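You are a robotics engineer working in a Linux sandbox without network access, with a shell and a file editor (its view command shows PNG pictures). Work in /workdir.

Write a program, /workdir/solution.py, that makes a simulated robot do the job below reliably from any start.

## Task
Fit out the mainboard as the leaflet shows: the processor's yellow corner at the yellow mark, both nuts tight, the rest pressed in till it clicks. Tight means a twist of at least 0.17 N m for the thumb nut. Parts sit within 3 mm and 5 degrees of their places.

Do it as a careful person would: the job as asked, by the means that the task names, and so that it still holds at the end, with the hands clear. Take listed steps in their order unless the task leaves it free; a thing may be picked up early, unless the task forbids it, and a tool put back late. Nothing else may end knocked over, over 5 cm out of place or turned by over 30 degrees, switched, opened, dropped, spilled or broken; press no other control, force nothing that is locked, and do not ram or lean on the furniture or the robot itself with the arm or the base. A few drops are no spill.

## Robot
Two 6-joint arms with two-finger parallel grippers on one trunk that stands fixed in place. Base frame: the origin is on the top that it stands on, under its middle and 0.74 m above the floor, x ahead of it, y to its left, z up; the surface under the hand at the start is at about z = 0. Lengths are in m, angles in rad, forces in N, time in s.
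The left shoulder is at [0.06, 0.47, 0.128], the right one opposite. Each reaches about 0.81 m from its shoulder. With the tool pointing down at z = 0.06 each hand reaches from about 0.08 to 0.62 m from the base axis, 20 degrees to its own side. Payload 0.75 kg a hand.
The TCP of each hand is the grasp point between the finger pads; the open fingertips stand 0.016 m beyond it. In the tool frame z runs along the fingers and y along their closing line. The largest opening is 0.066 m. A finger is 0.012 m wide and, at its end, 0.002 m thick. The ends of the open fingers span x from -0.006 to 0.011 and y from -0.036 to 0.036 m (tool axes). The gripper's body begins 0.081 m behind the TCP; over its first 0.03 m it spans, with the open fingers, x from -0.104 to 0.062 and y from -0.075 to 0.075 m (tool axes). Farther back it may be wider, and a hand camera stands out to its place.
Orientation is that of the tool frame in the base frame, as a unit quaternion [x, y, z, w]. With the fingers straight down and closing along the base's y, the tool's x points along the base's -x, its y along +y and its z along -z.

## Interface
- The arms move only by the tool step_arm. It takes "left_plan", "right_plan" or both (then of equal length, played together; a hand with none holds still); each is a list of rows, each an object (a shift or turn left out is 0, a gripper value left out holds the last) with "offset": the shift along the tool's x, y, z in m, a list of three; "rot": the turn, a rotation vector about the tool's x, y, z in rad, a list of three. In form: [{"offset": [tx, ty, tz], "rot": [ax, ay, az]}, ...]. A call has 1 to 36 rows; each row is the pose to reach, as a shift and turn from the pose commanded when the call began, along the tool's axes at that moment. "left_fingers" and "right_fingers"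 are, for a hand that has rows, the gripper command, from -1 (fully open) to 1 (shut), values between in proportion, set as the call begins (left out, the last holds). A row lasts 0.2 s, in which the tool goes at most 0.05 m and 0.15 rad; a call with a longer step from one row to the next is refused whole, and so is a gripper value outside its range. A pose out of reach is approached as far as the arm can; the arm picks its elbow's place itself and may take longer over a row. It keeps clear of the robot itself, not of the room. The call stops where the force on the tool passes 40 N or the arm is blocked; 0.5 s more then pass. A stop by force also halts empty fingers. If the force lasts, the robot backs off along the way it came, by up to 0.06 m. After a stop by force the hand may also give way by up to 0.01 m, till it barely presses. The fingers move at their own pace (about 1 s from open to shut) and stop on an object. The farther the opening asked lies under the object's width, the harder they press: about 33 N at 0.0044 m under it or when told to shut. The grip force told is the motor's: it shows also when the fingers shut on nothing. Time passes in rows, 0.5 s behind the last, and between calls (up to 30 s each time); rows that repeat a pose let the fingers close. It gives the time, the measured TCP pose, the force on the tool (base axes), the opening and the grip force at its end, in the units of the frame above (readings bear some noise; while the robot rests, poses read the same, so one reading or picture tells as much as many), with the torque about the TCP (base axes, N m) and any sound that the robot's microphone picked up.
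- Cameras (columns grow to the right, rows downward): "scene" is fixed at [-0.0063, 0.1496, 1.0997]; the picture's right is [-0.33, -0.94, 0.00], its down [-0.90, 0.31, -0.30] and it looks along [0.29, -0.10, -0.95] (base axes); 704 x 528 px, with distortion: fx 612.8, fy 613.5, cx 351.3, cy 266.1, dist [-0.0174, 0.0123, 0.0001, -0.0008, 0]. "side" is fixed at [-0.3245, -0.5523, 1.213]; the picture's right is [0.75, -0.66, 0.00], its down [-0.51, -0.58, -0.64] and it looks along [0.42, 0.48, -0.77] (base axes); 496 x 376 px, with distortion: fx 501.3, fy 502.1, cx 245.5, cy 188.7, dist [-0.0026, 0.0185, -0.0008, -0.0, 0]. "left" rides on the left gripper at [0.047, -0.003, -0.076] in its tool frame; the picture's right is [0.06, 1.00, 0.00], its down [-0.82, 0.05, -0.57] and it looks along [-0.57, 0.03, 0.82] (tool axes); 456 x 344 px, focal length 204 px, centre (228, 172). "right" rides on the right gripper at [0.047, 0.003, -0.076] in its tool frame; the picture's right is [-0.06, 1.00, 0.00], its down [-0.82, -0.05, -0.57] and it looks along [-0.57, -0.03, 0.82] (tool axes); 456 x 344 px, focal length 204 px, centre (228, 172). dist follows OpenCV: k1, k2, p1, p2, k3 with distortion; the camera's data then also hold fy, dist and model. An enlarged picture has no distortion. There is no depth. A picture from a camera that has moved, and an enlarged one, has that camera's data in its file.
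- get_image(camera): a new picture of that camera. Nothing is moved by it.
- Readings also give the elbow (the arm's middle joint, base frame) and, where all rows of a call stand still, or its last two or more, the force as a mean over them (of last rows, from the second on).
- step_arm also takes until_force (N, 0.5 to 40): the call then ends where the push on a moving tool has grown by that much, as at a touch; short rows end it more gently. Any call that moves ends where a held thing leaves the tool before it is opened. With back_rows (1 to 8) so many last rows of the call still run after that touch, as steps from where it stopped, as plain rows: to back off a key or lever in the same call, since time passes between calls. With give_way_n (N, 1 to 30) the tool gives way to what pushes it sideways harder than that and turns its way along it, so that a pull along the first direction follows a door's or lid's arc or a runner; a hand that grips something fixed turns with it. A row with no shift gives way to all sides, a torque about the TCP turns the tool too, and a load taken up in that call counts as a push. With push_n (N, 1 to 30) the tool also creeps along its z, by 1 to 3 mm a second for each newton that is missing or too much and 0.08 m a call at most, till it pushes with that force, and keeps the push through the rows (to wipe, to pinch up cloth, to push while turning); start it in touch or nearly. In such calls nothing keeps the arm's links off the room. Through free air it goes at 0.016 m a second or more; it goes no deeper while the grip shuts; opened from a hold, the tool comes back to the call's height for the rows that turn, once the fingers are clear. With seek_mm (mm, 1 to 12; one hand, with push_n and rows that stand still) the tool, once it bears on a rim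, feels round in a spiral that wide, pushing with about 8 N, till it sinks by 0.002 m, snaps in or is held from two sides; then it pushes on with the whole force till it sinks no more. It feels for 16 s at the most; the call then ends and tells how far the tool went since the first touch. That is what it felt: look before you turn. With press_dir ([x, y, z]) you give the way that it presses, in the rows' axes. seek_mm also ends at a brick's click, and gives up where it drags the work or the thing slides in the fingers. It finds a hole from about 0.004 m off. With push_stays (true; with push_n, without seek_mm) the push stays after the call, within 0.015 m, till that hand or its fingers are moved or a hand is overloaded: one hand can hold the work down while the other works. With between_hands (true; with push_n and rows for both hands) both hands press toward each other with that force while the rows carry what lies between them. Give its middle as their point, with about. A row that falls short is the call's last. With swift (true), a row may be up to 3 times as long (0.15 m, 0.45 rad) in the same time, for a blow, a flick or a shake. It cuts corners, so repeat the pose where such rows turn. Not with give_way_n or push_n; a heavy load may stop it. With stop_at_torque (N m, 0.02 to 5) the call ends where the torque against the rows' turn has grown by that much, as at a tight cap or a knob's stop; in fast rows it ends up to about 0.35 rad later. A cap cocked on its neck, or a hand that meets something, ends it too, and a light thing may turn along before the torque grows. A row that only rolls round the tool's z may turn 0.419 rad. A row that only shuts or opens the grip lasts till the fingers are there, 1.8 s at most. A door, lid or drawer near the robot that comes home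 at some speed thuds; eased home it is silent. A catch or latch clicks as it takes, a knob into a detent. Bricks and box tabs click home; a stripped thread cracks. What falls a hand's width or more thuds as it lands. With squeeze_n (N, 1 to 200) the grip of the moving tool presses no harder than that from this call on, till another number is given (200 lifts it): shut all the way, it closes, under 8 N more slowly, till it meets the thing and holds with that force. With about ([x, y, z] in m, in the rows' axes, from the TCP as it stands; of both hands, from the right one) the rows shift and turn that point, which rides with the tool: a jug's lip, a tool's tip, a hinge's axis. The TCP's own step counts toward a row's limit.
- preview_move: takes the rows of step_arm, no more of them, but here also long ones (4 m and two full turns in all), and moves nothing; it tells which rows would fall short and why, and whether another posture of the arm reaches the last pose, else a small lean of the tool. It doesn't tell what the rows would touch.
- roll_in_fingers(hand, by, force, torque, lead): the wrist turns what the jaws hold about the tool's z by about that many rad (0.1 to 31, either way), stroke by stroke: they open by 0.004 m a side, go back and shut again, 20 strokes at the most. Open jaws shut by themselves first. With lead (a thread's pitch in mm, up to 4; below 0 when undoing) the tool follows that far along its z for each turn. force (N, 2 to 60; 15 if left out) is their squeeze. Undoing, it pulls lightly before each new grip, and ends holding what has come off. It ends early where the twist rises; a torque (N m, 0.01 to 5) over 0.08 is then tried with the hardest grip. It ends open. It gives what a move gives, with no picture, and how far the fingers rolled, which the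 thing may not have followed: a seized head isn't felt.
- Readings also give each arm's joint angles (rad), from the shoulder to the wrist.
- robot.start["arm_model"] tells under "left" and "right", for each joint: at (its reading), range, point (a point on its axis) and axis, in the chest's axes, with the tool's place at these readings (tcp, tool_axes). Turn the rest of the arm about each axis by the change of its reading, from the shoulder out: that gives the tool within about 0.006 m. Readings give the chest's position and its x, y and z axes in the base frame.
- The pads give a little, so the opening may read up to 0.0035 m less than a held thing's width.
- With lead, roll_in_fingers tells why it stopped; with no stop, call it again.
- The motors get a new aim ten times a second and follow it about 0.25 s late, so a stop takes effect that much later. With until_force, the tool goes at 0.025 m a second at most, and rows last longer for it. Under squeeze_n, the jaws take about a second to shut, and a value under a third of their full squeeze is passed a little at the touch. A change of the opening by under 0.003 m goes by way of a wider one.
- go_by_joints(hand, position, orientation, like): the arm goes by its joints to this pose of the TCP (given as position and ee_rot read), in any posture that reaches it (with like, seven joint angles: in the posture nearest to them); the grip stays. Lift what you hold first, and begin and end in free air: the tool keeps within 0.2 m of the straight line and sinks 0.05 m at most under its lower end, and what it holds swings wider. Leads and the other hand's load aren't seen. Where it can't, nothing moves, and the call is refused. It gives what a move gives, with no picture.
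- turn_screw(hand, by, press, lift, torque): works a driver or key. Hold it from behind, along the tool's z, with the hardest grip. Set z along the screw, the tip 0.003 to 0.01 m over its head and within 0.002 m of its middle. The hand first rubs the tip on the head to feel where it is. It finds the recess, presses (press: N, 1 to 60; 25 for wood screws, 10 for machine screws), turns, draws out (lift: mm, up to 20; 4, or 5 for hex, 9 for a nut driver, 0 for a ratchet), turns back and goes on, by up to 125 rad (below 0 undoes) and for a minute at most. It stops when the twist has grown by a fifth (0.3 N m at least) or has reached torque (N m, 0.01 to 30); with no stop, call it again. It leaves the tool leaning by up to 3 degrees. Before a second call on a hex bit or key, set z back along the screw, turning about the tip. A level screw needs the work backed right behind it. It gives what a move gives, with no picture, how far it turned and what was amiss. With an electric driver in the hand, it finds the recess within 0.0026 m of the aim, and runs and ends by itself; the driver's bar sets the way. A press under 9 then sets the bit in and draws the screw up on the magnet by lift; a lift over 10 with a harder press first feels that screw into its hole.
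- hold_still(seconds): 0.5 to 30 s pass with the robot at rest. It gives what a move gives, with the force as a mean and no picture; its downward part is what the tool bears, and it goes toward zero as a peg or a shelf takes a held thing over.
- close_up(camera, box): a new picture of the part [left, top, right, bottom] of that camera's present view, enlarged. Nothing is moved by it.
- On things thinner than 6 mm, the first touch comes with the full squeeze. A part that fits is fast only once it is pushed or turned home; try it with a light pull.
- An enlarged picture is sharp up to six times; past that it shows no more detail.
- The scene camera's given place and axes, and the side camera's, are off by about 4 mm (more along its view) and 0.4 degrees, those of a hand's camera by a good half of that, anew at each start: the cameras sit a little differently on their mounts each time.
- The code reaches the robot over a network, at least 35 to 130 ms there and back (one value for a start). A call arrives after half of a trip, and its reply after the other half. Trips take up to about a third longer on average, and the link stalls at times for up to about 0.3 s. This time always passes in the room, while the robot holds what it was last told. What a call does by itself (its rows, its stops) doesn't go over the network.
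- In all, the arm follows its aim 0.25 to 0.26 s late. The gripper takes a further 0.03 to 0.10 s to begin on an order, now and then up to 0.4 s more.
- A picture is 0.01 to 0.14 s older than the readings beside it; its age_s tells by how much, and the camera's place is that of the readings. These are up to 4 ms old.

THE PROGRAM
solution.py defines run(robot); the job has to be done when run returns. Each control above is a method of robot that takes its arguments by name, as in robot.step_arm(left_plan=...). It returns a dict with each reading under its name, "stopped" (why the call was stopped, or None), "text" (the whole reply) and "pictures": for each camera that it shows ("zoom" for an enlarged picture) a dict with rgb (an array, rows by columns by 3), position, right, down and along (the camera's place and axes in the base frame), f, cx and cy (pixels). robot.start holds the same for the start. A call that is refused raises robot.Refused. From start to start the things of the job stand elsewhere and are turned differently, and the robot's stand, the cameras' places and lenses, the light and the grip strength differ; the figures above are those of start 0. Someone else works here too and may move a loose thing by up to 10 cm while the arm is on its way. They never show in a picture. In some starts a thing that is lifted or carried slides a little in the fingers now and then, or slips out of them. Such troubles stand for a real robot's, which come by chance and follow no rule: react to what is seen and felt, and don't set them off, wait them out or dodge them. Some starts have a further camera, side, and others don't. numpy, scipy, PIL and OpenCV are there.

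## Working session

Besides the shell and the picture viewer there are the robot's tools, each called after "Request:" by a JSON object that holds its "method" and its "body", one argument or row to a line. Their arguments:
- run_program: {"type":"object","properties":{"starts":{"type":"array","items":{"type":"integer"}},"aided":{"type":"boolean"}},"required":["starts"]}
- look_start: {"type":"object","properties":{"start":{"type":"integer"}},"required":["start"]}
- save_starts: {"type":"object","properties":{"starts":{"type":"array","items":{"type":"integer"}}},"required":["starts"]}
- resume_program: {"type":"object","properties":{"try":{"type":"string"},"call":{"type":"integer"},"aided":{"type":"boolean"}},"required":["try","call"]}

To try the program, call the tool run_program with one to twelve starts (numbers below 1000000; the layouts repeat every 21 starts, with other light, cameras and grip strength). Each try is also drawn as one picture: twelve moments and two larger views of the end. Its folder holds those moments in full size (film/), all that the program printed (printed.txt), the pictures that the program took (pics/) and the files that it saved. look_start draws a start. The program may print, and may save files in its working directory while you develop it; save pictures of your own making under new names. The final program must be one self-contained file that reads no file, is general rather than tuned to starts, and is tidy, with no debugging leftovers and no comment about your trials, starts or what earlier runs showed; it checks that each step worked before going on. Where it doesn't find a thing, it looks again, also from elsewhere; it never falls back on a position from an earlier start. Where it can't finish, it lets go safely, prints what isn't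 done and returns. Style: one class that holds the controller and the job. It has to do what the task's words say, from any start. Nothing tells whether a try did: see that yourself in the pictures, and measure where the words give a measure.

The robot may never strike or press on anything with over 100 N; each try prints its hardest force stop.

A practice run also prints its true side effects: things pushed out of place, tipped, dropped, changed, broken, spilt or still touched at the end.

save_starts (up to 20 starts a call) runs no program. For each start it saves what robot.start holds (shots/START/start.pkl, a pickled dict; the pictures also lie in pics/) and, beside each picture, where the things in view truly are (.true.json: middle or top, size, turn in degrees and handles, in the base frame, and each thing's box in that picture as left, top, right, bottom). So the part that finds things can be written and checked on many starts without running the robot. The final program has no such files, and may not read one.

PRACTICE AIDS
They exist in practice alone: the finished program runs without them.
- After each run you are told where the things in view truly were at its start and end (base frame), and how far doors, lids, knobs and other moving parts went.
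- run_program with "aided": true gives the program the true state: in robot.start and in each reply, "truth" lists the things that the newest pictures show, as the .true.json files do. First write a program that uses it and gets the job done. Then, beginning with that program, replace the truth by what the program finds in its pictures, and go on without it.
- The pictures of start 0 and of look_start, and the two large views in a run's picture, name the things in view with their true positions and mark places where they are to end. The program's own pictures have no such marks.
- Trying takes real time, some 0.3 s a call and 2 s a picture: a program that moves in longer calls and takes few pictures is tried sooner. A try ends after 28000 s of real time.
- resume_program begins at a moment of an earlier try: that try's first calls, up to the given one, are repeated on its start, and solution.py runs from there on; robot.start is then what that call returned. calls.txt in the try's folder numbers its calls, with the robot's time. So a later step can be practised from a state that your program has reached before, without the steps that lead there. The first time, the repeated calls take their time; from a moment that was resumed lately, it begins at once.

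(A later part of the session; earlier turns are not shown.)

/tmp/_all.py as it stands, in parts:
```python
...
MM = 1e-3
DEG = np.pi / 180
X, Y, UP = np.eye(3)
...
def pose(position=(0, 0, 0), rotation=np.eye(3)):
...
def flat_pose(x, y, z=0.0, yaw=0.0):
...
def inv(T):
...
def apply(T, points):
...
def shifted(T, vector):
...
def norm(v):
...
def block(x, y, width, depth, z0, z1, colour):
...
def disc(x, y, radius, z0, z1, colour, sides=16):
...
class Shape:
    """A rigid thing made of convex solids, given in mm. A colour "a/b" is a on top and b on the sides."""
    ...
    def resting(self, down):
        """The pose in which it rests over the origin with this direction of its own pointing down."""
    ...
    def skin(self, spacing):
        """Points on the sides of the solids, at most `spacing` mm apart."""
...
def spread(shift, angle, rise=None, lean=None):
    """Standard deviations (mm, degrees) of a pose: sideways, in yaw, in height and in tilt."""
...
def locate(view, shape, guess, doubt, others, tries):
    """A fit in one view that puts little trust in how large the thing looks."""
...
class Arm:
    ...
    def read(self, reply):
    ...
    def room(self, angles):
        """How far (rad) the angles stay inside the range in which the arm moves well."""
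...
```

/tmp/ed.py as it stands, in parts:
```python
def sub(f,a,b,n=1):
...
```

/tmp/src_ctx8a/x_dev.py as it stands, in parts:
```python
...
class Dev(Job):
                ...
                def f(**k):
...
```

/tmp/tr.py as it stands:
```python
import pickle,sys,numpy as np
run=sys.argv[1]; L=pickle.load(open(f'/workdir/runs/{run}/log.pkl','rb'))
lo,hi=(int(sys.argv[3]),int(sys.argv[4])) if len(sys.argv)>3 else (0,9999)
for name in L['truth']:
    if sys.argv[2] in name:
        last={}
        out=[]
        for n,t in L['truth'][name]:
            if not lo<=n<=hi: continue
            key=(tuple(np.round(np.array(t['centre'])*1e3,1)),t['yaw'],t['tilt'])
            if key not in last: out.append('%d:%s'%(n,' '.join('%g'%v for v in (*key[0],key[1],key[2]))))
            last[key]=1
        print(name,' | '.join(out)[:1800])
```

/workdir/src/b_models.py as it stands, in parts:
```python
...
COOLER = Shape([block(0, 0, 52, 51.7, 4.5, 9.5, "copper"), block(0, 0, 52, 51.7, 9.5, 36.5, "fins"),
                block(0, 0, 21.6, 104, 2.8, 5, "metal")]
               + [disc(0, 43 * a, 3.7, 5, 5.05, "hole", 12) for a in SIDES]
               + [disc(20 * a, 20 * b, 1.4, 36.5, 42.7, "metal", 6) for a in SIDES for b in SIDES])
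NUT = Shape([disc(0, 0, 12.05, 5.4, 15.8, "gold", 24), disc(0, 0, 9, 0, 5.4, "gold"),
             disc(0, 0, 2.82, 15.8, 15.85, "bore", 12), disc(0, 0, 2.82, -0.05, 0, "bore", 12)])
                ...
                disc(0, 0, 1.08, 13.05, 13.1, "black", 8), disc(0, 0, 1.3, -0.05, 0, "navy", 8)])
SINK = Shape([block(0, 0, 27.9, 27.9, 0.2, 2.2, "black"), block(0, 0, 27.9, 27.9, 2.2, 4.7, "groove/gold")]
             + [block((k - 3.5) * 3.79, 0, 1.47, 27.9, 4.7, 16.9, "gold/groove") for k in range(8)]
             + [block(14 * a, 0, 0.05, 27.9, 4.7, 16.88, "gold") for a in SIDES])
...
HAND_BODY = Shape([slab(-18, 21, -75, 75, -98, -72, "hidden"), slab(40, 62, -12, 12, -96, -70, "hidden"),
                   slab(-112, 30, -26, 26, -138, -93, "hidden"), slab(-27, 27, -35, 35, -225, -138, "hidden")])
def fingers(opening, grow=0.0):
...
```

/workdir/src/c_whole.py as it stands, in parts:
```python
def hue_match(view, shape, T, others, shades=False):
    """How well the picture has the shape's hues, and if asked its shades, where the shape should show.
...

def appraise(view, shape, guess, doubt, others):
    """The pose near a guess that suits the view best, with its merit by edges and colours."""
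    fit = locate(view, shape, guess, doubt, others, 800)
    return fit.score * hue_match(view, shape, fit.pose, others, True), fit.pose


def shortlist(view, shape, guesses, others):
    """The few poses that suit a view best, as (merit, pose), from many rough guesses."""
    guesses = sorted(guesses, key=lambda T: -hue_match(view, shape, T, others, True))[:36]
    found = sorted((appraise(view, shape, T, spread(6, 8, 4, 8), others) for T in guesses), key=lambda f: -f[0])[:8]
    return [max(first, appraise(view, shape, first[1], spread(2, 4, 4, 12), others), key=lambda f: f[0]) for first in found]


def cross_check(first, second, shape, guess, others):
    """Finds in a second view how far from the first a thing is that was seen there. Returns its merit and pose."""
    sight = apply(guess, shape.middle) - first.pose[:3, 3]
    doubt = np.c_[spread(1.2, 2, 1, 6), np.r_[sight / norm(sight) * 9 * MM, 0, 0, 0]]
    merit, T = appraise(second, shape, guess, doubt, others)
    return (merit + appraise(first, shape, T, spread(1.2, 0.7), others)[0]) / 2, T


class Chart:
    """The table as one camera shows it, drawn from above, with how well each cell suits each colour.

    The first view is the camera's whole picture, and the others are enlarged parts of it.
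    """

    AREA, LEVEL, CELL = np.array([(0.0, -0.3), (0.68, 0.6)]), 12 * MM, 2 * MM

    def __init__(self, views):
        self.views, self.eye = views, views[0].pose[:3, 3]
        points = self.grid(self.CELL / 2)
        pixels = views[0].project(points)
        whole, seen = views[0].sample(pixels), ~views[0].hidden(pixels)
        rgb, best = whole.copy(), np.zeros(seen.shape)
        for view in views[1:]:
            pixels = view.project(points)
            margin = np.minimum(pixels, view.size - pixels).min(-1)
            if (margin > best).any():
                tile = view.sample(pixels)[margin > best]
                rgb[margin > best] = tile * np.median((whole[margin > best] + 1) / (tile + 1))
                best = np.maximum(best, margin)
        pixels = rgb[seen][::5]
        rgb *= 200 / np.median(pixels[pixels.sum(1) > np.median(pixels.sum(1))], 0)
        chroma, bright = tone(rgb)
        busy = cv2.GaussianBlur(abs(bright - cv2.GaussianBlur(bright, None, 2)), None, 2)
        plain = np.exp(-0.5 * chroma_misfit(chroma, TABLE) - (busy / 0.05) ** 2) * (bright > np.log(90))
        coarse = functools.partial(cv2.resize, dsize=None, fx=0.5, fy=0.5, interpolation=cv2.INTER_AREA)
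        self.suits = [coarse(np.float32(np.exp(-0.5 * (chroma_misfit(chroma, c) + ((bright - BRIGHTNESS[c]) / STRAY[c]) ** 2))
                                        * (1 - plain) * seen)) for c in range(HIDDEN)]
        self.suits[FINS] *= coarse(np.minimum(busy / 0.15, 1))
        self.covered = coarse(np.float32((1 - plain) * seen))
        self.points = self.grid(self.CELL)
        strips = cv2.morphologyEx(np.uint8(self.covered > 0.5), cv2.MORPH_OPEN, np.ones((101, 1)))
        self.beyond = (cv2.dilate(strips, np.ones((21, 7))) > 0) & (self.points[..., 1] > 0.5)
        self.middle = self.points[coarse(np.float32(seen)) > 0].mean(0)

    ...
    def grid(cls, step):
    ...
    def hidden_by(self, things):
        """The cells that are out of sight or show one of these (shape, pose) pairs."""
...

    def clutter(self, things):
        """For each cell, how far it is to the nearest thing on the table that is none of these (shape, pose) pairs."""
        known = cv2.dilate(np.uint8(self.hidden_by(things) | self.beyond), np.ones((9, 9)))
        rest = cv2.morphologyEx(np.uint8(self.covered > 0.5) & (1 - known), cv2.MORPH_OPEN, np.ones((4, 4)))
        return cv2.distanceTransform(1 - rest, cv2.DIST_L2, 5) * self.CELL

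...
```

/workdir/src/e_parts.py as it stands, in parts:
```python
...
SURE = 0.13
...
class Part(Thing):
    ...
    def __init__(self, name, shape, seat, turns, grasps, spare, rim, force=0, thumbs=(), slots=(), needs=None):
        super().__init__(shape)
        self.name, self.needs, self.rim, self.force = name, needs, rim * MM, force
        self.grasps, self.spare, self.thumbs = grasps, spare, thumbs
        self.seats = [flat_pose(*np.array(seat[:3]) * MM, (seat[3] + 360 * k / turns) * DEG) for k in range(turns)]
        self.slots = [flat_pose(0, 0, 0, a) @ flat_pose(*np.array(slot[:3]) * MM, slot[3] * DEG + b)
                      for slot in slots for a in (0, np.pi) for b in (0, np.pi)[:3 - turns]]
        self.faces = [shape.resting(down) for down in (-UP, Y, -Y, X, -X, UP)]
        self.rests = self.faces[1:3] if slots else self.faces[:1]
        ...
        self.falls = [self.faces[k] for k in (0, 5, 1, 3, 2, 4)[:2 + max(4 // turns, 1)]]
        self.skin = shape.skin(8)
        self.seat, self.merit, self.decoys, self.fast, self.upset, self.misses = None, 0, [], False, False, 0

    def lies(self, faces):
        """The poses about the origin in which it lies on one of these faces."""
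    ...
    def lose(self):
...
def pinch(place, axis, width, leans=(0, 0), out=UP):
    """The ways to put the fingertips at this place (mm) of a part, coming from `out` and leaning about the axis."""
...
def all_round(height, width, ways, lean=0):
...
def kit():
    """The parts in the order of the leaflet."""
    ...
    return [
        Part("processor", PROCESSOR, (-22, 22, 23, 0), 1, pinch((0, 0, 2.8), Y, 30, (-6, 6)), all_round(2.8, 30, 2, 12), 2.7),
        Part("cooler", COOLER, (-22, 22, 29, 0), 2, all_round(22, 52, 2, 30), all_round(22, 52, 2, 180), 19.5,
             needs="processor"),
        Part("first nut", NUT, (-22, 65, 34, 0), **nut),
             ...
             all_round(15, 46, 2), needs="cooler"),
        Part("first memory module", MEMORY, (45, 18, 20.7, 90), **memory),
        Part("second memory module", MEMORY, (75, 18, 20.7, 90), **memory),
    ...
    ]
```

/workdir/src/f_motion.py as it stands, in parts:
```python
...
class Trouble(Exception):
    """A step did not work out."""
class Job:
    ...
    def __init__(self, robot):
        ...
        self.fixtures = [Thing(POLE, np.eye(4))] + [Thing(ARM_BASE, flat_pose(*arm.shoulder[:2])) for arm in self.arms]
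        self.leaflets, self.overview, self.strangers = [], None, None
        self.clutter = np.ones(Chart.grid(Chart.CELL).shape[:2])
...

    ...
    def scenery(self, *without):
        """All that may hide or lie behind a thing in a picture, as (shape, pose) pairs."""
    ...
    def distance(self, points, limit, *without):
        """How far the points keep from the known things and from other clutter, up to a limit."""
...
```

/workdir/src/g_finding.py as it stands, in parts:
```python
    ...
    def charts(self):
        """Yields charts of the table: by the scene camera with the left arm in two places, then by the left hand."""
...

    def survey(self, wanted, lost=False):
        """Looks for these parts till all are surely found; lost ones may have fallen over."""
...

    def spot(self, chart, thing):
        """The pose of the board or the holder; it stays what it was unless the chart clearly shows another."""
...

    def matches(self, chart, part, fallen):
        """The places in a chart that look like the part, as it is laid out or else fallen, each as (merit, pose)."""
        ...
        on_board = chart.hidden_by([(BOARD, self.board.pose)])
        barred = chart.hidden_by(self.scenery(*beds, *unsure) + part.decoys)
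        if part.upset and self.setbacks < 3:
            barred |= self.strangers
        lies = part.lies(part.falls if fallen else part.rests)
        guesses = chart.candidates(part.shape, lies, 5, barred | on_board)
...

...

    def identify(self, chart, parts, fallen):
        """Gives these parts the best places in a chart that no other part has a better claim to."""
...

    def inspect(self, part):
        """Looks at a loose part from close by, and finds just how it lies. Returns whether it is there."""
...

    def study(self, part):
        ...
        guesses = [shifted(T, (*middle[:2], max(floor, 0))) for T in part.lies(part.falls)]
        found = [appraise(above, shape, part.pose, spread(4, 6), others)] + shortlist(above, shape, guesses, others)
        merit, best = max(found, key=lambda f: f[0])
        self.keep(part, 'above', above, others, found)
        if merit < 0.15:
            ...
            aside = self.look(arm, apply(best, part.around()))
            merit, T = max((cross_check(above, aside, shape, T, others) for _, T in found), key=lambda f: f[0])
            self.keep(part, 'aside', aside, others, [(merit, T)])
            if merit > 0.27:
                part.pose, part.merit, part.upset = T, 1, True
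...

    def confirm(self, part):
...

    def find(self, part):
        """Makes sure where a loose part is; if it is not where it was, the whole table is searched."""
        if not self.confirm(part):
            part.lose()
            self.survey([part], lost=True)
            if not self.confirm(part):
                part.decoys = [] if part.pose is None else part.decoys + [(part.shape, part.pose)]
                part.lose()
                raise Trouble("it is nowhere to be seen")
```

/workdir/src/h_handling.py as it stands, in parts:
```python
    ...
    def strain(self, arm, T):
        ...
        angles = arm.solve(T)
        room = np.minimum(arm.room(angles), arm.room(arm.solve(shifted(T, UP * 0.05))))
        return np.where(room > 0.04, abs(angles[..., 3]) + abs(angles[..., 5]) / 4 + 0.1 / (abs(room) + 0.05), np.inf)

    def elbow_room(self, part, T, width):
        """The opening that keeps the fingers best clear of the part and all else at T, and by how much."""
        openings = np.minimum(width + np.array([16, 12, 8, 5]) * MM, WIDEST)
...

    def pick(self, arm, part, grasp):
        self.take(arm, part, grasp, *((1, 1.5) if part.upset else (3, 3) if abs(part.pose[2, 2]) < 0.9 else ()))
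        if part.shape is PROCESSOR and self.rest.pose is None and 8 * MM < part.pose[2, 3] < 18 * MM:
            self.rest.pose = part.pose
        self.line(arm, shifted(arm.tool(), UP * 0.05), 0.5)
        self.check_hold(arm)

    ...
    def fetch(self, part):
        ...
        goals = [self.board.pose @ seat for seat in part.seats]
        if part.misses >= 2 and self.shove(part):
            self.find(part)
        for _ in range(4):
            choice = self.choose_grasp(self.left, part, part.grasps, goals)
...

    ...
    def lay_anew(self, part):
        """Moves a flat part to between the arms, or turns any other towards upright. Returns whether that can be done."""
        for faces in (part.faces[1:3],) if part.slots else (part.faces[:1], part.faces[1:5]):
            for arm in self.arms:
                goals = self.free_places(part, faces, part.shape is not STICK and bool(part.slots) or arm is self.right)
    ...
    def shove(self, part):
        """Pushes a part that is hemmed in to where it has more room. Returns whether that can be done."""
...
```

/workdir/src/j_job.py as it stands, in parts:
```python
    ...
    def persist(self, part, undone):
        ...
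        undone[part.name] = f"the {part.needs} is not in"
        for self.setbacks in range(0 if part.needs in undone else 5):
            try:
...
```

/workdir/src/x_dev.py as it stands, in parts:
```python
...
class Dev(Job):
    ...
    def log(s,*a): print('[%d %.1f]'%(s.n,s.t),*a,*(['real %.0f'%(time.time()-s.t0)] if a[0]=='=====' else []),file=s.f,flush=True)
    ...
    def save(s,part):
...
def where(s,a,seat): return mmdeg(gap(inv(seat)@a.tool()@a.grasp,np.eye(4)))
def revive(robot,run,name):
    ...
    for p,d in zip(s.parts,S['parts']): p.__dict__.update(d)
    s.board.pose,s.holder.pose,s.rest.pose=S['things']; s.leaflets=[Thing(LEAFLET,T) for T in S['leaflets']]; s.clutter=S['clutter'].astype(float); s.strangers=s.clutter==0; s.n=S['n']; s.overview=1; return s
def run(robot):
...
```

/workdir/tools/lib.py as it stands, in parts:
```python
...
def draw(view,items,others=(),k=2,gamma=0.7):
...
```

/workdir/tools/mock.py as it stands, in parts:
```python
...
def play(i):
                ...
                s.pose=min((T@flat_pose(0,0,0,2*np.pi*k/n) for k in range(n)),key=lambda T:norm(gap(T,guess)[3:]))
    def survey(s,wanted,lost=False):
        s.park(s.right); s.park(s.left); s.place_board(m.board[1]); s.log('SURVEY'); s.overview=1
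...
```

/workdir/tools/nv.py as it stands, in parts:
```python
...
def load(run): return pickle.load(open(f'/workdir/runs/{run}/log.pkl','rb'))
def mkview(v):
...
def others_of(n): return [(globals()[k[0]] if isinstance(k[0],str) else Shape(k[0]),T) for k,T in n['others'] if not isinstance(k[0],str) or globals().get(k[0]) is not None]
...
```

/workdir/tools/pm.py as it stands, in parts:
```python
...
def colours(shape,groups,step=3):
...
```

```bash
cd /workdir; for r in 1 3 5 11; do echo -n "$r: "; grep -E "fit [0-9]+ (above|aside)" runs/040_start$r/log.txt | sed -E 's/^\[([0-9]+) [0-9.]+\] fit ([0-9]+) (above|aside) (.*) score ([0-9.]+).*/\2:\4:\3:\5/; s/memory module/RAM/; s/(first|second) //; s/above/A/; s/aside/B/' | awk -F: '{ if($3=="A") printf "| %s %s %s ", $1,$2,$4; else printf "%s ", $4}'; echo; done
```

```text
1: | 9 nut 0.72 0.72 | 11 nut 0.70 0.74 | 16 boot stick 0.71 0.59 | 24 boot stick 0.00 | 25 boot stick 0.69 0.73 | 30 beeper 0.79 0.67 | 34 beeper 0.77 0.69 | 38 beeper 0.89 0.83 | 47 heat sink 0.58 0.63 | 53 RAM 0.63 0.61 | 58 RAM 0.55 0.53 | 63 processor 0.70 0.67 | 68 nut 0.41 0.30 | 74 fan 0.46 0.39 | 79 sound card 0.69 0.72 | 87 cooler 0.54 0.55 
3: | 9 beeper 0.67 0.63 | 13 beeper 0.74 0.76 | 23 beeper 0.87 0.86 | 31 RAM 0.44 0.59 | 36 boot stick 0.60 0.54 | 43 nut 0.46 0.53 | 45 nut 0.53 0.48 | 49 nut 0.05 | 50 nut 0.46 0.48 | 54 nut 0.46 0.49 | 58 nut 0.50 0.43 | 63 heat sink 0.38 0.23 0.40 | 69 nut 0.80 0.72 | 74 RAM 0.58 0.63 | 78 RAM 0.40 0.46 | 89 processor 0.72 0.72 | 94 fan 0.46 0.46 | 99 sound card 0.71 0.66 
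5: | 9 nut 0.68 0.67 | 14 beeper 0.89 0.86 | 19 heat sink 0.22 0.15 0.14 | 26 boot stick 0.79 0.75 | 28 boot stick 0.70 0.57 | 33 nut 0.29 0.29 | 39 RAM 0.70 0.51 | 43 RAM 0.46 0.53 | 60 fan 0.46 0.48 | 65 processor 0.53 0.59 | 67 processor 0.02 | 68 processor 0.51 0.62 | 73 sound card 0.37 0.49 | 78 cooler 0.31 0.48 | 83 network card 0.47 0.42 
11: | 9 nut 0.53 0.39 | 15 heat sink 0.26 0.21 0.19 | 21 RAM 0.52 0.45 | 26 boot stick 0.26 0.24 0.24 | 32 beeper 0.86 0.83 | 34 beeper 0.87 0.82 | 39 RAM 0.76 0.73 | 43 RAM 0.46 0.60 | 60 fan 0.38 0.43 | 65 nut 0.80 0.71 | 70 processor 0.90 0.75 | 75 cooler 0.38 0.47 | 77 cooler 0.36 0.42 | 82 sound card 0.81 0.81 | 87 network card 0.68 0.71 
```

```bash
cd /workdir; RAW=1 C=6 W=320 python3 tools/nv.py 040_start5 19 20 21 33 34 040_start11 15 16 9 10 26 27 70 040_start3 89 90 69 040_start1 87 88 68
```

```text
(no output)
```

View /tmp/a.png

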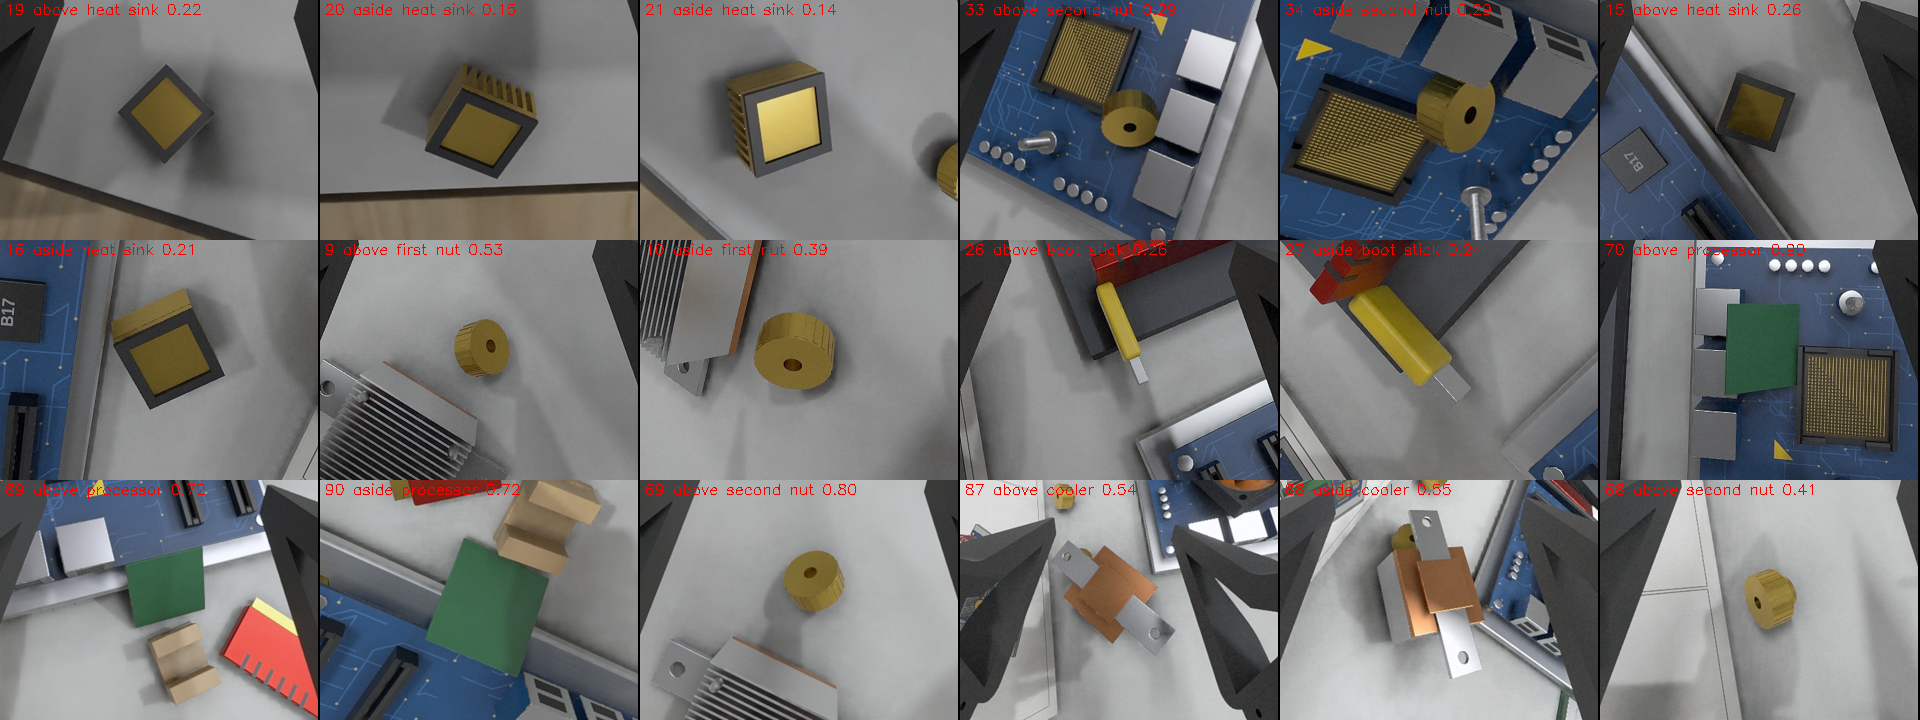

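```bash
cd /workdir; awk '/^\[216 /,/^\[291 /' runs/040_start3/log.txt | grep -vE "fit [0-9]|reply" | cut -c1-170 | head -34; python3 /tmp/tr.py 040_start3 "thumb nut" 216 295 | cut -c1-900; echo; awk '/^\[183 /,/^\[191 /' runs/040_start3/log.txt | cut -c1-220 | tail -6;  awk '/^\[498 /,/^\[505 /' runs/040_start1/log.txt | cut -c1-220 | tail -6; awk '/^\[445 /,/^\[466 /' runs/040_start1/log.txt | cut -c1-200 | tail -8
```

```text
[216 498.0]    aside 0.53 mid [440.08 231.1    7.94] tilt 179
[216 498.0] STUDIED True first nut err [ 0.23  0.33 -0.06] tilt 179 true 180 at [439.85 230.76   8.  ] merit 1.00
[216 498.0] FETCH
[216 498.0] SHOVE left first nut 27 [ 0. 85.  0.] 0.009685121091241712
[225 520.8]    above 0.51 0.53 0.53 0.46 0.46 0.28 0.29 0.31 0.25 mid [441.11 311.43   8.85] tilt 180
[227 525.9]    aside 0.48 mid [441.31 311.21   8.59] tilt 178
[227 525.9] TAKE left first nut tip [ 0.   0.  10.5] z [-0.25  0.43  0.87] cost 3.9 open 36 clear 5.0 low 3.1
[235 546.7] at grasp [-0.45 -0.53 -0.16  0.1   0.37  0.02] [ 1.2 -0.1  3. ]
[236 548.2] gripped 0.0212 32.9 width 0.024
[244 567.3]    above 0.00 0.04 0.04 0.05 0.02 0.01 0.04 0.01 0.01 mid [222.38 353.84  15.31] tilt 20
[251 573.9] spot 39 0.78 0.61 [328.99 173.54] -89.88418206864044
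[251 573.9] spot 6 0.65 0.62 [380.66 -34.27] -88.39490588793257
[251 573.9] identify False first nut 0.16 (array([212., 346.,   8.]), array([0., 0., 1.]))
[251 573.9] identify True first nut 0.45 (array([215., 343.,  12.]), array([-0., -1., -0.]))
[253 588.1]    above 0.45 0.46 0.46 0.45 0.46 0.33 0.33 0.38 0.18 mid [214.06 343.09  12.35] tilt 89
[255 593.8]    aside 0.48 mid [213.24 342.34  11.22] tilt 90
[255 593.8] TAKE left first nut tip [ 0.   0.  10.5] z [0.   0.91 0.41] cost 3.2 open 40 clear 8.0 low 8.5
[262 607.7] at grasp [-0.29 -0.05  0.16 -0.12  0.07  0.02] [ 0.3 -1.2  1.9]
[263 609.7] gripped 0.0212 33.0 width 0.024
[271 624.1]    above 0.44 0.46 0.44 0.43 0.27 0.27 0.18 0.20 0.26 mid [351.82 479.95  11.37] tilt 93
[273 630.5]    aside 0.49 mid [351.18 480.24  12.25] tilt 91
[273 630.5] TAKE left first nut tip [ 0.   0.  10.5] z [0.   0.91 0.41] cost 3.6 open 40 clear 8.0 low 9.1
[280 643.6] at grasp [-0.32  0.24 -0.42  0.02 -0.04  0.08] [0.6 0.1 1.3]
[281 645.6] gripped 0.0212 33.0 width 0.024
[289 657.3]    above 0.50 0.50 0.50 0.49 0.35 0.35 0.35 0.20 0.17 mid [350.71 478.06  13.53] tilt 92
thumb nut 216:441 227 8 156 180 | 216:349 382 8 -25 0 | 222:443 306 8 136 180 | 236:441 307 8 128 180 | 237:438 307 55 128 179 | 238:232 356 41 -136 91 | 239:231 357 20 -135 90 | 240:231 357 21 -135 90 | 241:215 339 11 -128 90 | 263:214 339 11 -128 90 | 264:213 341 61 -129 90 | 265:349 477 38 -91 90 | 266:353 476 11 -91 90 | 267:352 476 11 -91 90 | 268:352 476 11 -90 90 | 281:352 475 11 -91 90 | 282:353 475 61 -91 90 | 283:352 475 40 -89 91 | 284:352 475 11 -90 90

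[183 440.2] STUDIED True boot stick err [-1.4   0.93  1.24] tilt 91 true 90 at [328.38  -5.49  20.  ] merit 1.00
[183 440.2] FETCH
[183 440.2] TAKE left boot stick tip [ 0.  0. 30.] z [0.   0.95 0.31] cost 13.8 open 25 clear -1.9 low 19.2
[185 445.5] fit 38 boot stick score 0.57 count 148
[187 447.0] fit 39 boot stick score 0.57 count 154
[191 451.2] TROUBLE something is in the fingers' way
[498 1056.4] FETCH
[498 1056.4] TAKE left cooler tip [ 0.  0. 22.] z [-0.59  0.    0.81] cost 4.3 open 66 clear 7.0 low 17.0
[501 1073.0] fit 89 cooler score 0.65 count 255
[503 1074.6] fit 90 cooler score 0.63 count 238
[504 1076.0] TROUBLE something is in the fingers' way
[508 1087.3] END real 1879 cpu 335
[458 978.9]   reply step_arm None | left hand out of reach, approached as far as the arm can: row 14 (row 14: the arm would meet the robot's body; short by 0.002 m and 0.07 rad)
[458 978.9] DROPPED network card [163.18  27.5   43.84] -0.00
[460 982.9] TROUBLE dropped
[462 985.2]   reply step_arm None | left hand out of reach, approached as far as the arm can: row 1 (row 1: the arm would meet the robot's body; short by 0.008 m and 0.0 rad)
[462 985.2] TROUBLE no clear way for the arm
[464 987.8]   reply step_arm None | left hand out of reach, approached as far as the arm can: row 1 (row 1: the arm would meet the robot's body; short by 0.007 m and 0.0 rad)
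[464 987.8] ===== cooler real 1732
[466 993.3] fit 84 inspect cooler score 0.71 count 87
```

```bash
cd /workdir; C=6 W=320 python3 tools/nv.py 040_start3 43 44 46 47 51 55 37 38 39 040_start1 89 90 69
```

```text
(no output)
```

View /tmp/a.png

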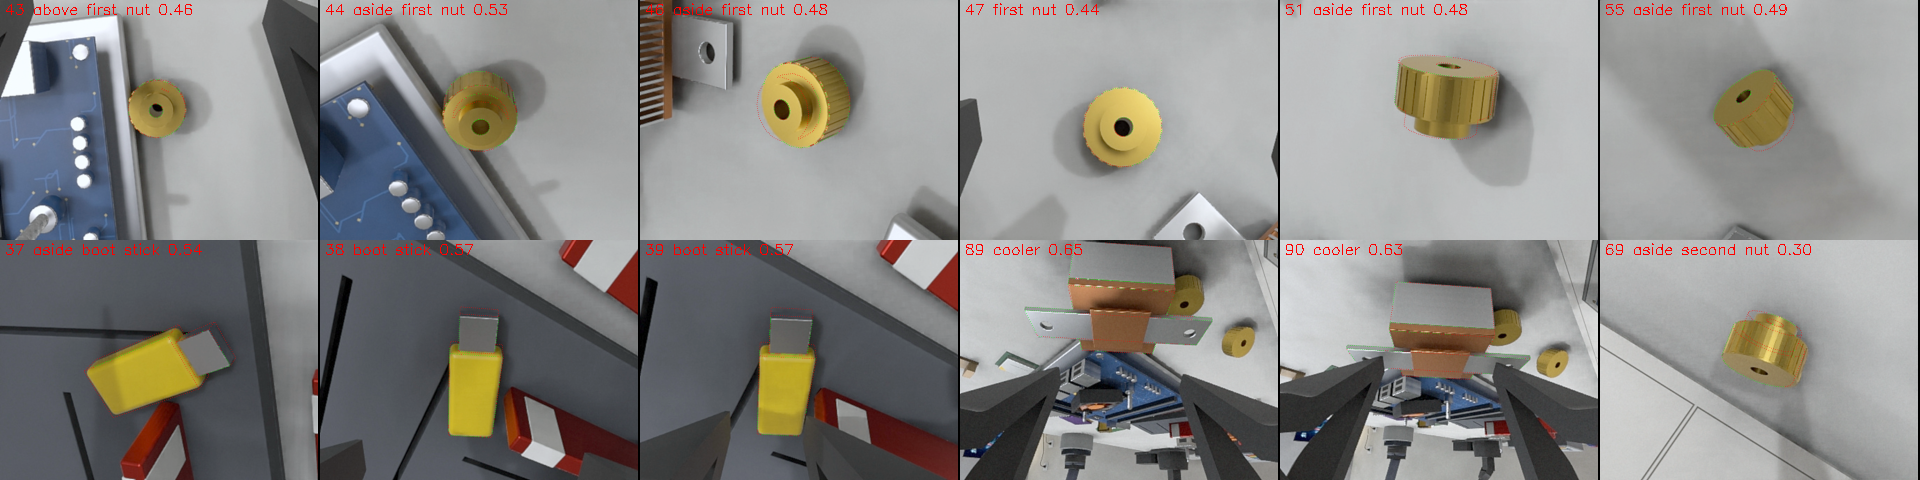

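```bash
cd /workdir; cat > /tmp/e2.py <<'E'
exec(open('/tmp/ed.py').read())
sub('b_models.py','disc(0, 0, 9, 0, 5.4, "gold")','disc(0, 0, 6.4, 0, 5.4, "gold")')
sub('b_models.py','''                block(0, 0, 21.6, 104, 2.8, 5, "metal")]''','''                block(0, 0, 21.6, 104, 2.8, 5, "metal"), block(0, 0, 28, 28, 0, 4.5, "copper")]''')
sub('b_models.py','''SINK = Shape([block(0, 0, 27.9, 27.9, 0.2, 2.2, "black"), block(0, 0, 27.9, 27.9, 2.2, 4.7, "groove/gold")]
''','''SINK = Shape([block(0, 0, 27.9, 27.9, 0.2, 2.2, "black"), block(0, 0, 27.9, 27.9, 2.2, 4.7, "groove/gold"),
              block(0, 0, 20.4, 20.4, 0.15, 0.2, "gold")]
''')
sub('e_parts.py','''        self.skin = shape.skin(8)
''','''        if shape is NUT:
            self.falls.append(shape.resting(Y - 0.93 * UP))
        self.skin = shape.skin(8)
''')
sub('e_parts.py','''all_round(22, 52, 2, 30), all_round(22, 52, 2, 180), 19.5,
             needs="processor"),''','''all_round(22, 52, 2, 30),
             pinch((0, 0, 22), X, 52, (-180, 180)) + pinch((0, 0, 22), Y, 52, (-84, 84)), 19.5, needs="processor"),''')
sub('e_parts.py','self.seat, self.merit, self.decoys, self.fast, self.upset, self.misses = None, 0, [], False, False, 0','self.seat, self.merit, self.fast, self.upset, self.misses = None, 0, False, False, 0')
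# change mask
sub('c_whole.py','''        self.points = self.grid(self.CELL)
''','''        self.points, self.tones = self.grid(self.CELL), coarse(np.float32(np.dstack([chroma * 8, bright, seen])))
''')
sub('c_whole.py','''    def clutter(self, things):''','''    def changed_since(self, earlier):
        """The cells near which the same camera now shows something else, or that it did not show both times."""
        changed = (norm(self.tones - earlier.tones) > 0.4) | (self.tones[..., -1] < 1)
        return cv2.dilate(cv2.morphologyEx(np.uint8(changed), cv2.MORPH_OPEN, np.ones((2, 2))), np.ones((7, 7))) > 0

    def clutter(self, things):''')
sub('f_motion.py','self.leaflets, self.overview, self.strangers = [], None, None','self.leaflets, self.overview, self.first_sight, self.laid_out = [], None, None, []')
s=open('src/g_finding.py').read()
a=s.index('    def survey(self, wanted'); b=s.index('    def spot(')
s=s[:a]+'''    def survey(self, wanted):
        """Looks for these parts as they are laid out, till all are surely found."""
        for number, chart in enumerate(self.charts()):
            for _ in range(2):
                self.identify(chart, [part for part in wanted if part.merit < SURE])
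            if all(part.merit >= SURE for part in wanted) and (self.leaflets or number):
                break
        self.clutter = self.overview.clutter(self.scenery())
        if self.first_sight is None:
            self.first_sight, self.laid_out = self.overview, self.scenery(self.board, self.holder)

'''+s[b:]
s=s.replace('''        barred = chart.hidden_by(self.scenery(*beds, *unsure) + part.decoys)
        if part.upset and self.setbacks < 3:
            barred |= self.strangers
''','''        barred = chart.hidden_by(self.scenery(*beds, *unsure))
        if part.upset and chart is self.overview:
            barred |= ~(chart.changed_since(self.first_sight) | chart.hidden_by(self.laid_out))
''')
a=s.index('    def identify(self'); b=s.index('    def inspect(')
s=s[:a]+'''    def rivals(self, part, T):
        """The other parts that are believed to be where this one would be."""
        return [other for other in self.parts if other is not part and other.pose is not None
                and other.shape.distance(apply(inv(other.pose) @ T, part.shape.middle[None]), MM) < MM]

    def identify(self, chart, parts):
        """Gives these parts the best places in a chart that no other part has a better claim to."""
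        kinds = {part.shape: part for part in parts}
        found = {shape: self.matches(chart, part, False) for shape, part in kinds.items()}
        claims = [(merit, T, part) for part in parts for merit, T in found[part.shape]]
        for merit, T, part in sorted(claims, key=lambda claim: -claim[0]):
            rivals = self.rivals(part, T)
            if merit > max([0.04, part.merit] + [other.merit for other in rivals]):
                for other in rivals:
                    other.lose()
                part.pose, part.merit = T, merit
        self.log('identify', *['%s %.2f %s' % (p.name, p.merit, p.pose is not None and (np.round(apply(p.pose, p.shape.middle) * 1e3), np.round(p.pose[2, :3], 1))) for p in parts]) if parts else None

    def suspects(self, chart, part):
        """The poses in a chart that are worth a closer look for a lost part, the best first."""
        found = self.matches(chart, part, False)
        found += [(merit * (1 if part.upset else 0.7), T) for merit, T in self.matches(chart, part, True)]
        found = [(merit, T) for merit, T in sorted(found, key=lambda f: -f[0]) if merit > 0.08
                 and all(other.merit < SURE for other in self.rivals(part, T))]
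        self.log('suspects', *['%.2f %s' % (m, np.round(apply(T, part.shape.middle) * 1e3)) for m, T in found[:5]])
        return [T for _, T in found]

'''+s[b:]
a=s.index('    def find(self, part):')
s=s[:a]+'''    def find(self, part):
        """Makes sure where a loose part is; if it is not where it was, the whole table is searched."""
        if self.confirm(part):
            return
        part.lose()
        checked = [np.ones(3)]
        for chart in self.charts():
            quota = len(checked) + 2
            for T in self.suspects(chart, part):
                middle = apply(T, part.shape.middle)
                if len(checked) < quota and norm(middle - checked).min() > 0.012:
                    checked.append(middle)
                    part.pose = T
                    if self.confirm(part):
                        self.clutter = self.overview.clutter(self.scenery())
                        return
                    part.lose()
        raise Trouble("it is nowhere to be seen")
'''
open('src/g_finding.py','w').write(s)
# planner
sub('h_handling.py','''        room = np.minimum(arm.room(angles), arm.room(arm.solve(shifted(T, UP * 0.05))))
        return np.where(room > 0.04, abs(angles[..., 3]) + abs(angles[..., 5]) / 4 + 0.1 / (abs(room) + 0.05), np.inf)
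''','''        room = np.minimum(arm.room(angles), arm.room(arm.solve(shifted(T, UP * 0.05))))
        lowest = T[..., 2, 3] + (T[..., 2, :3] @ np.vstack([HAND_BODY.corners, fingers(0).corners]).T).min(-1)
        cost = abs(angles[..., 3]) + abs(angles[..., 5]) / 4 + 0.1 / (abs(room) + 0.05)
        return np.where((room > 0.04) & (lowest > -5 * MM), cost, np.inf)
''')
sub('h_handling.py','''        for faces in (part.faces[1:3],) if part.slots else (part.faces[:1], part.faces[1:5]):
''','''        stages = [part.faces[:1], part.faces[1:5]][:1 + (part.pose[2, 2] < -0.3)]
        for faces in [part.faces[1:3]] if part.slots else stages:
''')
sub('h_handling.py','''    def pick(self, arm, part, grasp):
''','''    def pick(self, arm, part, grasp):
        hemmed_in = self.elbow_room(part, part.pose @ grasp.tool, grasp.width)[1] < 0.5 * MM or part.misses >= 2
        if part.upset and hemmed_in and self.shove(part):
            raise Trouble("there is no room for the fingers round it")
''')
sub('h_handling.py','''        if part.misses >= 2 and self.shove(part):
            self.find(part)
        for _ in range(4):''','''        for _ in range(4):''')
sub('j_job.py','range(0 if part.needs in undone else 5)','range(0 if part.needs in undone else 8)')
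sub('x_dev.py'," s.strangers=s.clutter==0;","")
s=open('/workdir/tools/mock.py').read()
s=s.replace("def survey(s,wanted,lost=False):","def find(s,p):\n        if not s.confirm(p): p.lose(); s.survey([p]); assert s.confirm(p)\n    G['Job'].find=find\n    def survey(s,wanted):")
open('/workdir/tools/mock.py','w').write(s)
E
python3 /tmp/e2.py; python3 tools/build.py src/x_dev.py
cat > /tmp/t3.py <<'E'
exec(open('/workdir/tools/nv.py').read().split("if __name__")[0])
TN={'nut':'thumb nut','fan':'cooler fan','module':'memory module','cooler':'processor cooler','stick':'boot stick','beeper':'beeper','sink':'chip heat sink','processor':'processor'}
def one(a):
    run,i=a; L=LOG[run]; N=L['notes']; n,m=N[i],N[i+1]
    part=[p for p in kit() if n['what'].endswith(p.name)][0]; sh=part.shape; A,B=mkview(n['views'][0]),mkview(m['views'][0])
    fix=lambda q:[(s,T) for s,T in others_of(q)]
    oa,ob=fix(n),fix(m); A.blinds,B.blinds=oa[-1:],ob[-1:]; others=oa[:-1]
    S=pickle.load(open(sorted(glob.glob(f'/workdir/runs/{run}/*1.pkl'))[0],'rb')); rig=L['truth']['mainboard test rig'][-1][1]
    W=S['things'][0]@inv(flat_pose(*rig['centre'][:2],0,rig['yaw']*DEG))
    g=n['guess']; mid=apply(g,sh.middle); t0=time.time()
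    tr=[t for k,t in L['truth'][TN.get(part.name.split()[-1],part.name)] if n['n']<=k<=m['n']]; tr=min(tr,key=lambda t:norm(apply(W,np.array(t['centre']))-mid))
    mA,merit,T=solve(part,g,A,B,others)
    e=(apply(T,sh.middle)-apply(W,np.array(tr['centre'])))*1e3; tilt=np.arccos(np.clip(T[2,2],-1,1))/DEG
    bad=norm(e)>3 or abs(tilt-tr['tilt'])>5
    return (bad,merit,'%s %d %s A %.2f B %.2f err %s tilt %.0f/%d %.1fs'%(run[-2:],i,part.name,mA,merit,np.round(e),tilt,tr['tilt'],time.time()-t0),norm(e),abs(tilt-tr['tilt']))
def solve(part,g,A,B,others):
    sh=part.shape; mid,floor=apply(g,sh.middle),apply(g,sh.corners)[:,2].min()
    guesses=[shifted(T,(*mid[:2],max(floor,0))) for T in part.lies(part.falls)]
    found=[appraise(A,sh,g,spread(4,6),others)]+shortlist(A,sh,guesses,others)
    return (max(f[0] for f in found),*max((cross_check(A,B,sh,T,others) for _,T in found),key=lambda f:f[0]))
if len(sys.argv)>1: exec(open(sys.argv[1]).read())
LOG={r:load(r) for r in ('040_start1','040_start3','040_start5','040_start11')}
jobs=[(r,i) for r,L in LOG.items() for i,n in enumerate(L['notes'][:-1]) if n['what'].startswith('above') and L['notes'][i+1]['what'].startswith('aside')]
import multiprocessing as mp
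with mp.Pool(2) as p: R=p.map(one,jobs,1)
for r in R:
    if r[0] or r[1]<0.42: print('BAD' if r[0] else 'low',r[2])
print(len(R),'bad',sum(r[0] for r in R),'median err %.2f tilt %.2f'%(np.median([r[3] for r in R]),np.median([r[4] for r in R])),'merit pct',np.percentile([r[1] for r in R],[5,25,50]))
E
time OMP_NUM_THREADS=1 python3 /tmp/t3.py
```

```text
2043 linesmultiprocessing.pool.RemoteTraceback: 
"""
Traceback (most recent call last):
  File "/tmp/t3.py", line 11, in one
    tr=[t for k,t in L['truth'][TN.get(part.name.split()[-1],part.name)] if n['n']<=k<=m['n']]; tr=min(tr,key=lambda t:norm(apply(W,np.array(t['centre']))-mid))
                                                                                                   ~~~^^^^^^^^^^^^^^^^^^^^^^^^^^^^^^^^^^^^^^^^^^^^^^^^^^^^^^^^^^
ValueError: min() iterable argument is empty
"""

The above exception was the direct cause of the following exception:

Traceback (most recent call last):
  File "/tmp/t3.py", line 25, in <module>
    with mp.Pool(2) as p: R=p.map(one,jobs,1)
                            ~~~~~^^^^^^^^^^^^
ValueError: min() iterable argument is empty

real	2m17.655s
user	4m20.240s
sys	0m4.248s
```

```bash
cd /workdir; sed -i "s/if n\['n'\]<=k<=m\['n'\]\]; tr=min/if n['n']-6<=k<=m['n']+6] or [dict(centre=(0,0,0),tilt=0)]; tr=min/" /tmp/t3.py; time OMP_NUM_THREADS=1 python3 /tmp/t3.py
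```

```text
BAD t1 16 boot stick A 0.71 B 0.59 err [-2. -1. -3.] tilt 1/0 3.8s
low t1 74 fan A 0.44 B 0.38 err [ 0. -0.  0.] tilt 13/12 5.8s
BAD t3 63 heat sink A 0.38 B 0.20 err [  2.  -0. -16.] tilt 106/0 11.3s
BAD t3 78 second memory module A 0.40 B 0.46 err [-1.  1. -3.] tilt 91/90 5.3s
BAD t5 78 cooler A 0.30 B 0.38 err [ 0. -0.  1.] tilt 28/37 5.7s
BAD 11 26 boot stick A 0.25 B 0.26 err [-1.  9. -1.] tilt 88/90 2.7s
BAD 11 34 beeper A 0.87 B 0.83 err [-3.  2. -1.] tilt 0/0 2.1s
low 11 77 cooler A 0.36 B 0.41 err [-1.  1.  0.] tilt 90/90 6.2s
61 bad 6 median err 1.23 tilt 0.69 merit pct [0.38 0.52 0.6 ]
real	2m27.742s
user	4m39.053s
sys	0m5.897s
```

```bash
cd /workdir; cat > /tmp/v1.py <<'E'
def solve(part,g,A,B,others):
    sh=part.shape; mid,floor=apply(g,sh.middle),apply(g,sh.corners)[:,2].min()
    guesses=[shifted(T,(*mid[:2],max(floor,0))) for T in part.lies(part.falls)]
    found=[appraise(A,sh,g,spread(4,6),others)]+shortlist(A,sh,guesses,others)
    R=[cross_check(A,B,sh,T,others) for _,T in found]
    if VERB: print(part.name,'guess',mid*1e3,floor*1e3,[('%.2f>%.2f'%(a[0],b[0]),int(np.arccos(np.clip(b[1][2,2],-1,1))/DEG),int(apply(a[1],sh.middle)[2]*1e3),int(apply(b[1],sh.middle)[2]*1e3)) for a,b in zip(found,R)])
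    m,T=max(R,key=lambda f:f[0])
    IM.extend([draw(A,[(sh,T)],others),draw(B,[(sh,T)],others)])
    return (max(f[0] for f in found),m,T)
VERB=1; IM=[]
LOG={r:load(r) for r in ('040_start3','040_start5','040_start11')}
for j in (('040_start3',63),('040_start11',26),('040_start5',78)): print(one(j)[2])
save(IM,6,w=320); sys.exit()
E
OMP_NUM_THREADS=1 python3 /tmp/t3.py /tmp/v1.py
```

```text
heat sink guess [138.83 296.07   8.33] -0.049776468267674706 [('0.16>0.19', 0, -1, 7), ('0.35>0.13', 96, 23, 5), ('0.35>0.17', 89, 23, 11), ('0.38>0.14', 81, 23, 5), ('0.31>0.14', 96, -3, 5), ('0.27>0.19', 95, 12, 1), ('0.28>0.20', 106, -2, -8), ('0.26>0.18', 91, 11, 1), ('0.26>0.10', 86, 21, 14)]
t3 63 heat sink A 0.38 B 0.20 err [  2.  -0. -16.] tilt 106/0 11.3s
boot stick guess [471.3   43.61   8.4 ] -0.9808863142477435 [('0.25>0.26', 88, 10, 23), ('0.12>0.23', 80, 9, 13), ('0.11>0.06', 4, 21, 29), ('0.10>0.08', 6, 25, 25), ('0.09>0.05', 93, 1, 4), ('0.07>0.09', 178, 24, 19), ('0.07>0.07', 90, 8, 12), ('0.06>0.07', 96, 4, 10), ('0.06>0.08', 174, 26, 26)]
11 26 boot stick A 0.25 B 0.26 err [-1.  9. -1.] tilt 88/90 2.8s
cooler guess [394.45 213.76  45.43] 22.34585179416233 [('0.30>0.38', 28, 50, 52), ('0.23>0.12', 8, 48, 58), ('0.22>0.08', 12, 41, 61), ('0.20>0.13', 10, 45, 52), ('0.20>0.11', 3, 44, 48), ('0.19>0.10', 9, 46, 54), ('0.15>0.08', 10, 40, 47), ('0.16>0.10', 90, 79, 75), ('0.14>0.12', 4, 43, 59)]
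t5 78 cooler A 0.30 B 0.38 err [ 0. -0.  1.] tilt 28/37 5.5s
```

View /tmp/a.png

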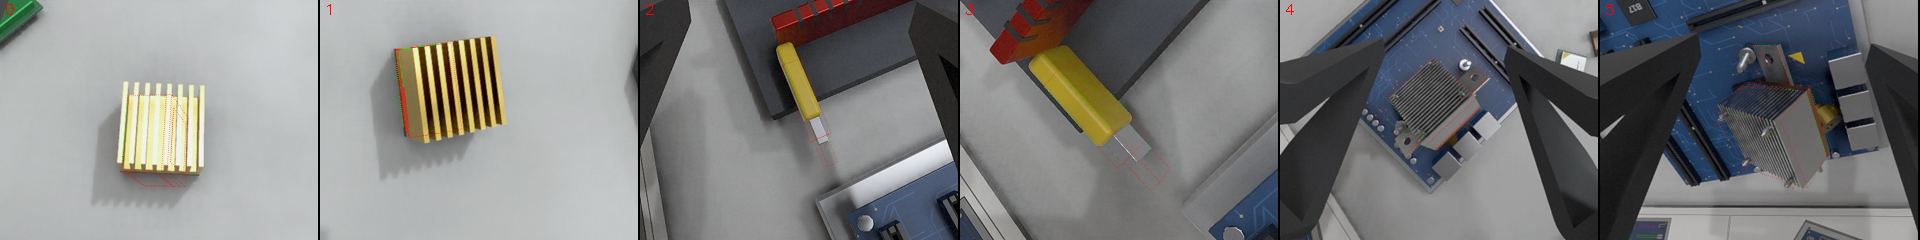

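```bash
cd /workdir; python3 - <<'E'
exec(open('/tmp/ed.py').read())
s=open('src/c_whole.py').read()
a=s.index('def appraise('); b=s.index('class Chart')
s=s[:a]+'''def appraise(view, shape, guess, doubt, others):
    """The pose near a guess that suits the view best, as (merit, pose); the merit goes by edges and colours."""
    fit = locate(view, shape, guess, doubt, others, 800)
    return fit.score * hue_match(view, shape, fit.pose, others, True), fit.pose


def ranked(found):
    return sorted(found, key=lambda item: -item[0])


def shortlist(view, shape, guesses, others):
    """The few poses that suit a view best, as (merit, pose), from many rough guesses."""
    guesses = sorted(guesses, key=lambda T: -hue_match(view, shape, T, others, True))[:40]
    found = ranked(appraise(view, shape, T, spread(6, 8, 5, 8), others) for T in guesses)[:8]
    return [ranked([(merit, T), appraise(view, shape, T, spread(4, 4, 5, 12), others)])[0] for merit, T in found]


def triangulate(first, second, shape, guesses, others):
    """The pose that suits two views best, as (merit, pose), from poses that suit the first."""
    def cross_check(T):
        sight = apply(T, shape.middle) - first.pose[:3, 3]
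        doubt = np.c_[spread(1.2, 2, 1, 6), np.r_[sight / norm(sight) * 9 * MM, 0, 0, 0]]
        merit, T = appraise(second, shape, T, doubt, others)
        return (merit + appraise(first, shape, T, spread(1.2, 0.7), others)[0]) / 2, T

    found = ranked(map(cross_check, guesses))
    again = [cross_check(appraise(view, shape, T, spread(5, 3, 2, 6), others)[1])
             for _, T in found[:2] for view in (first, second)]
    return ranked(found + again)[0]


'''+s[b:]
open('src/c_whole.py','w').write(s)
sub('g_finding.py','''        found = [appraise(above, shape, part.pose, spread(4, 6), others)] + shortlist(above, shape, guesses, others)
        merit, best = max(found, key=lambda f: f[0])
''','''        found = [appraise(above, shape, part.pose, spread(4, 6), others)] + shortlist(above, shape, guesses, others)
        merit, best = ranked(found)[0]
''')
sub('g_finding.py','merit, T = max((cross_check(above, aside, shape, T, others) for _, T in found), key=lambda f: f[0])','merit, T = triangulate(above, aside, shape, [T for _, T in found], others)')
sub('g_finding.py','if merit > 0.27:','if merit > 0.3:')
sub('g_finding.py','for merit, T in sorted(found, key=lambda f: -f[0]) if','for merit, T in ranked(found) if')
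sub('g_finding.py','in sorted(claims, key=lambda claim: -claim[0]):','in ranked(claims):')
sub('/tmp/t3.py',"*max((cross_check(A,B,sh,T,others) for _,T in found),key=lambda f:f[0]))","*triangulate(A,B,sh,[T for _,T in found],others))")
E
time OMP_NUM_THREADS=1 python3 /tmp/t3.py
```

```text
BAD t1 16 boot stick A 0.71 B 0.59 err [-2. -2. -3.] tilt 1/0 4.3s
low t1 74 fan A 0.45 B 0.38 err [ 0. -0.  0.] tilt 13/12 7.0s
BAD t3 63 heat sink A 0.40 B 0.23 err [ 1. -1. -4.] tilt 86/0 13.6s
BAD t3 78 second memory module A 0.40 B 0.46 err [-1.  1. -3.] tilt 91/90 7.7s
BAD t5 83 network card A 0.46 B 0.43 err [-3.  0. -3.] tilt 90/90 7.6s
BAD 11 34 beeper A 0.87 B 0.83 err [-3.  2. -1.] tilt 0/0 2.3s
low 11 77 cooler A 0.36 B 0.42 err [-1.  1. -0.] tilt 90/90 7.5s
61 bad 5 median err 1.29 tilt 0.68 merit pct [0.42 0.52 0.61]
real	3m1.261s
user	5m46.735s
sys	0m5.601s
```

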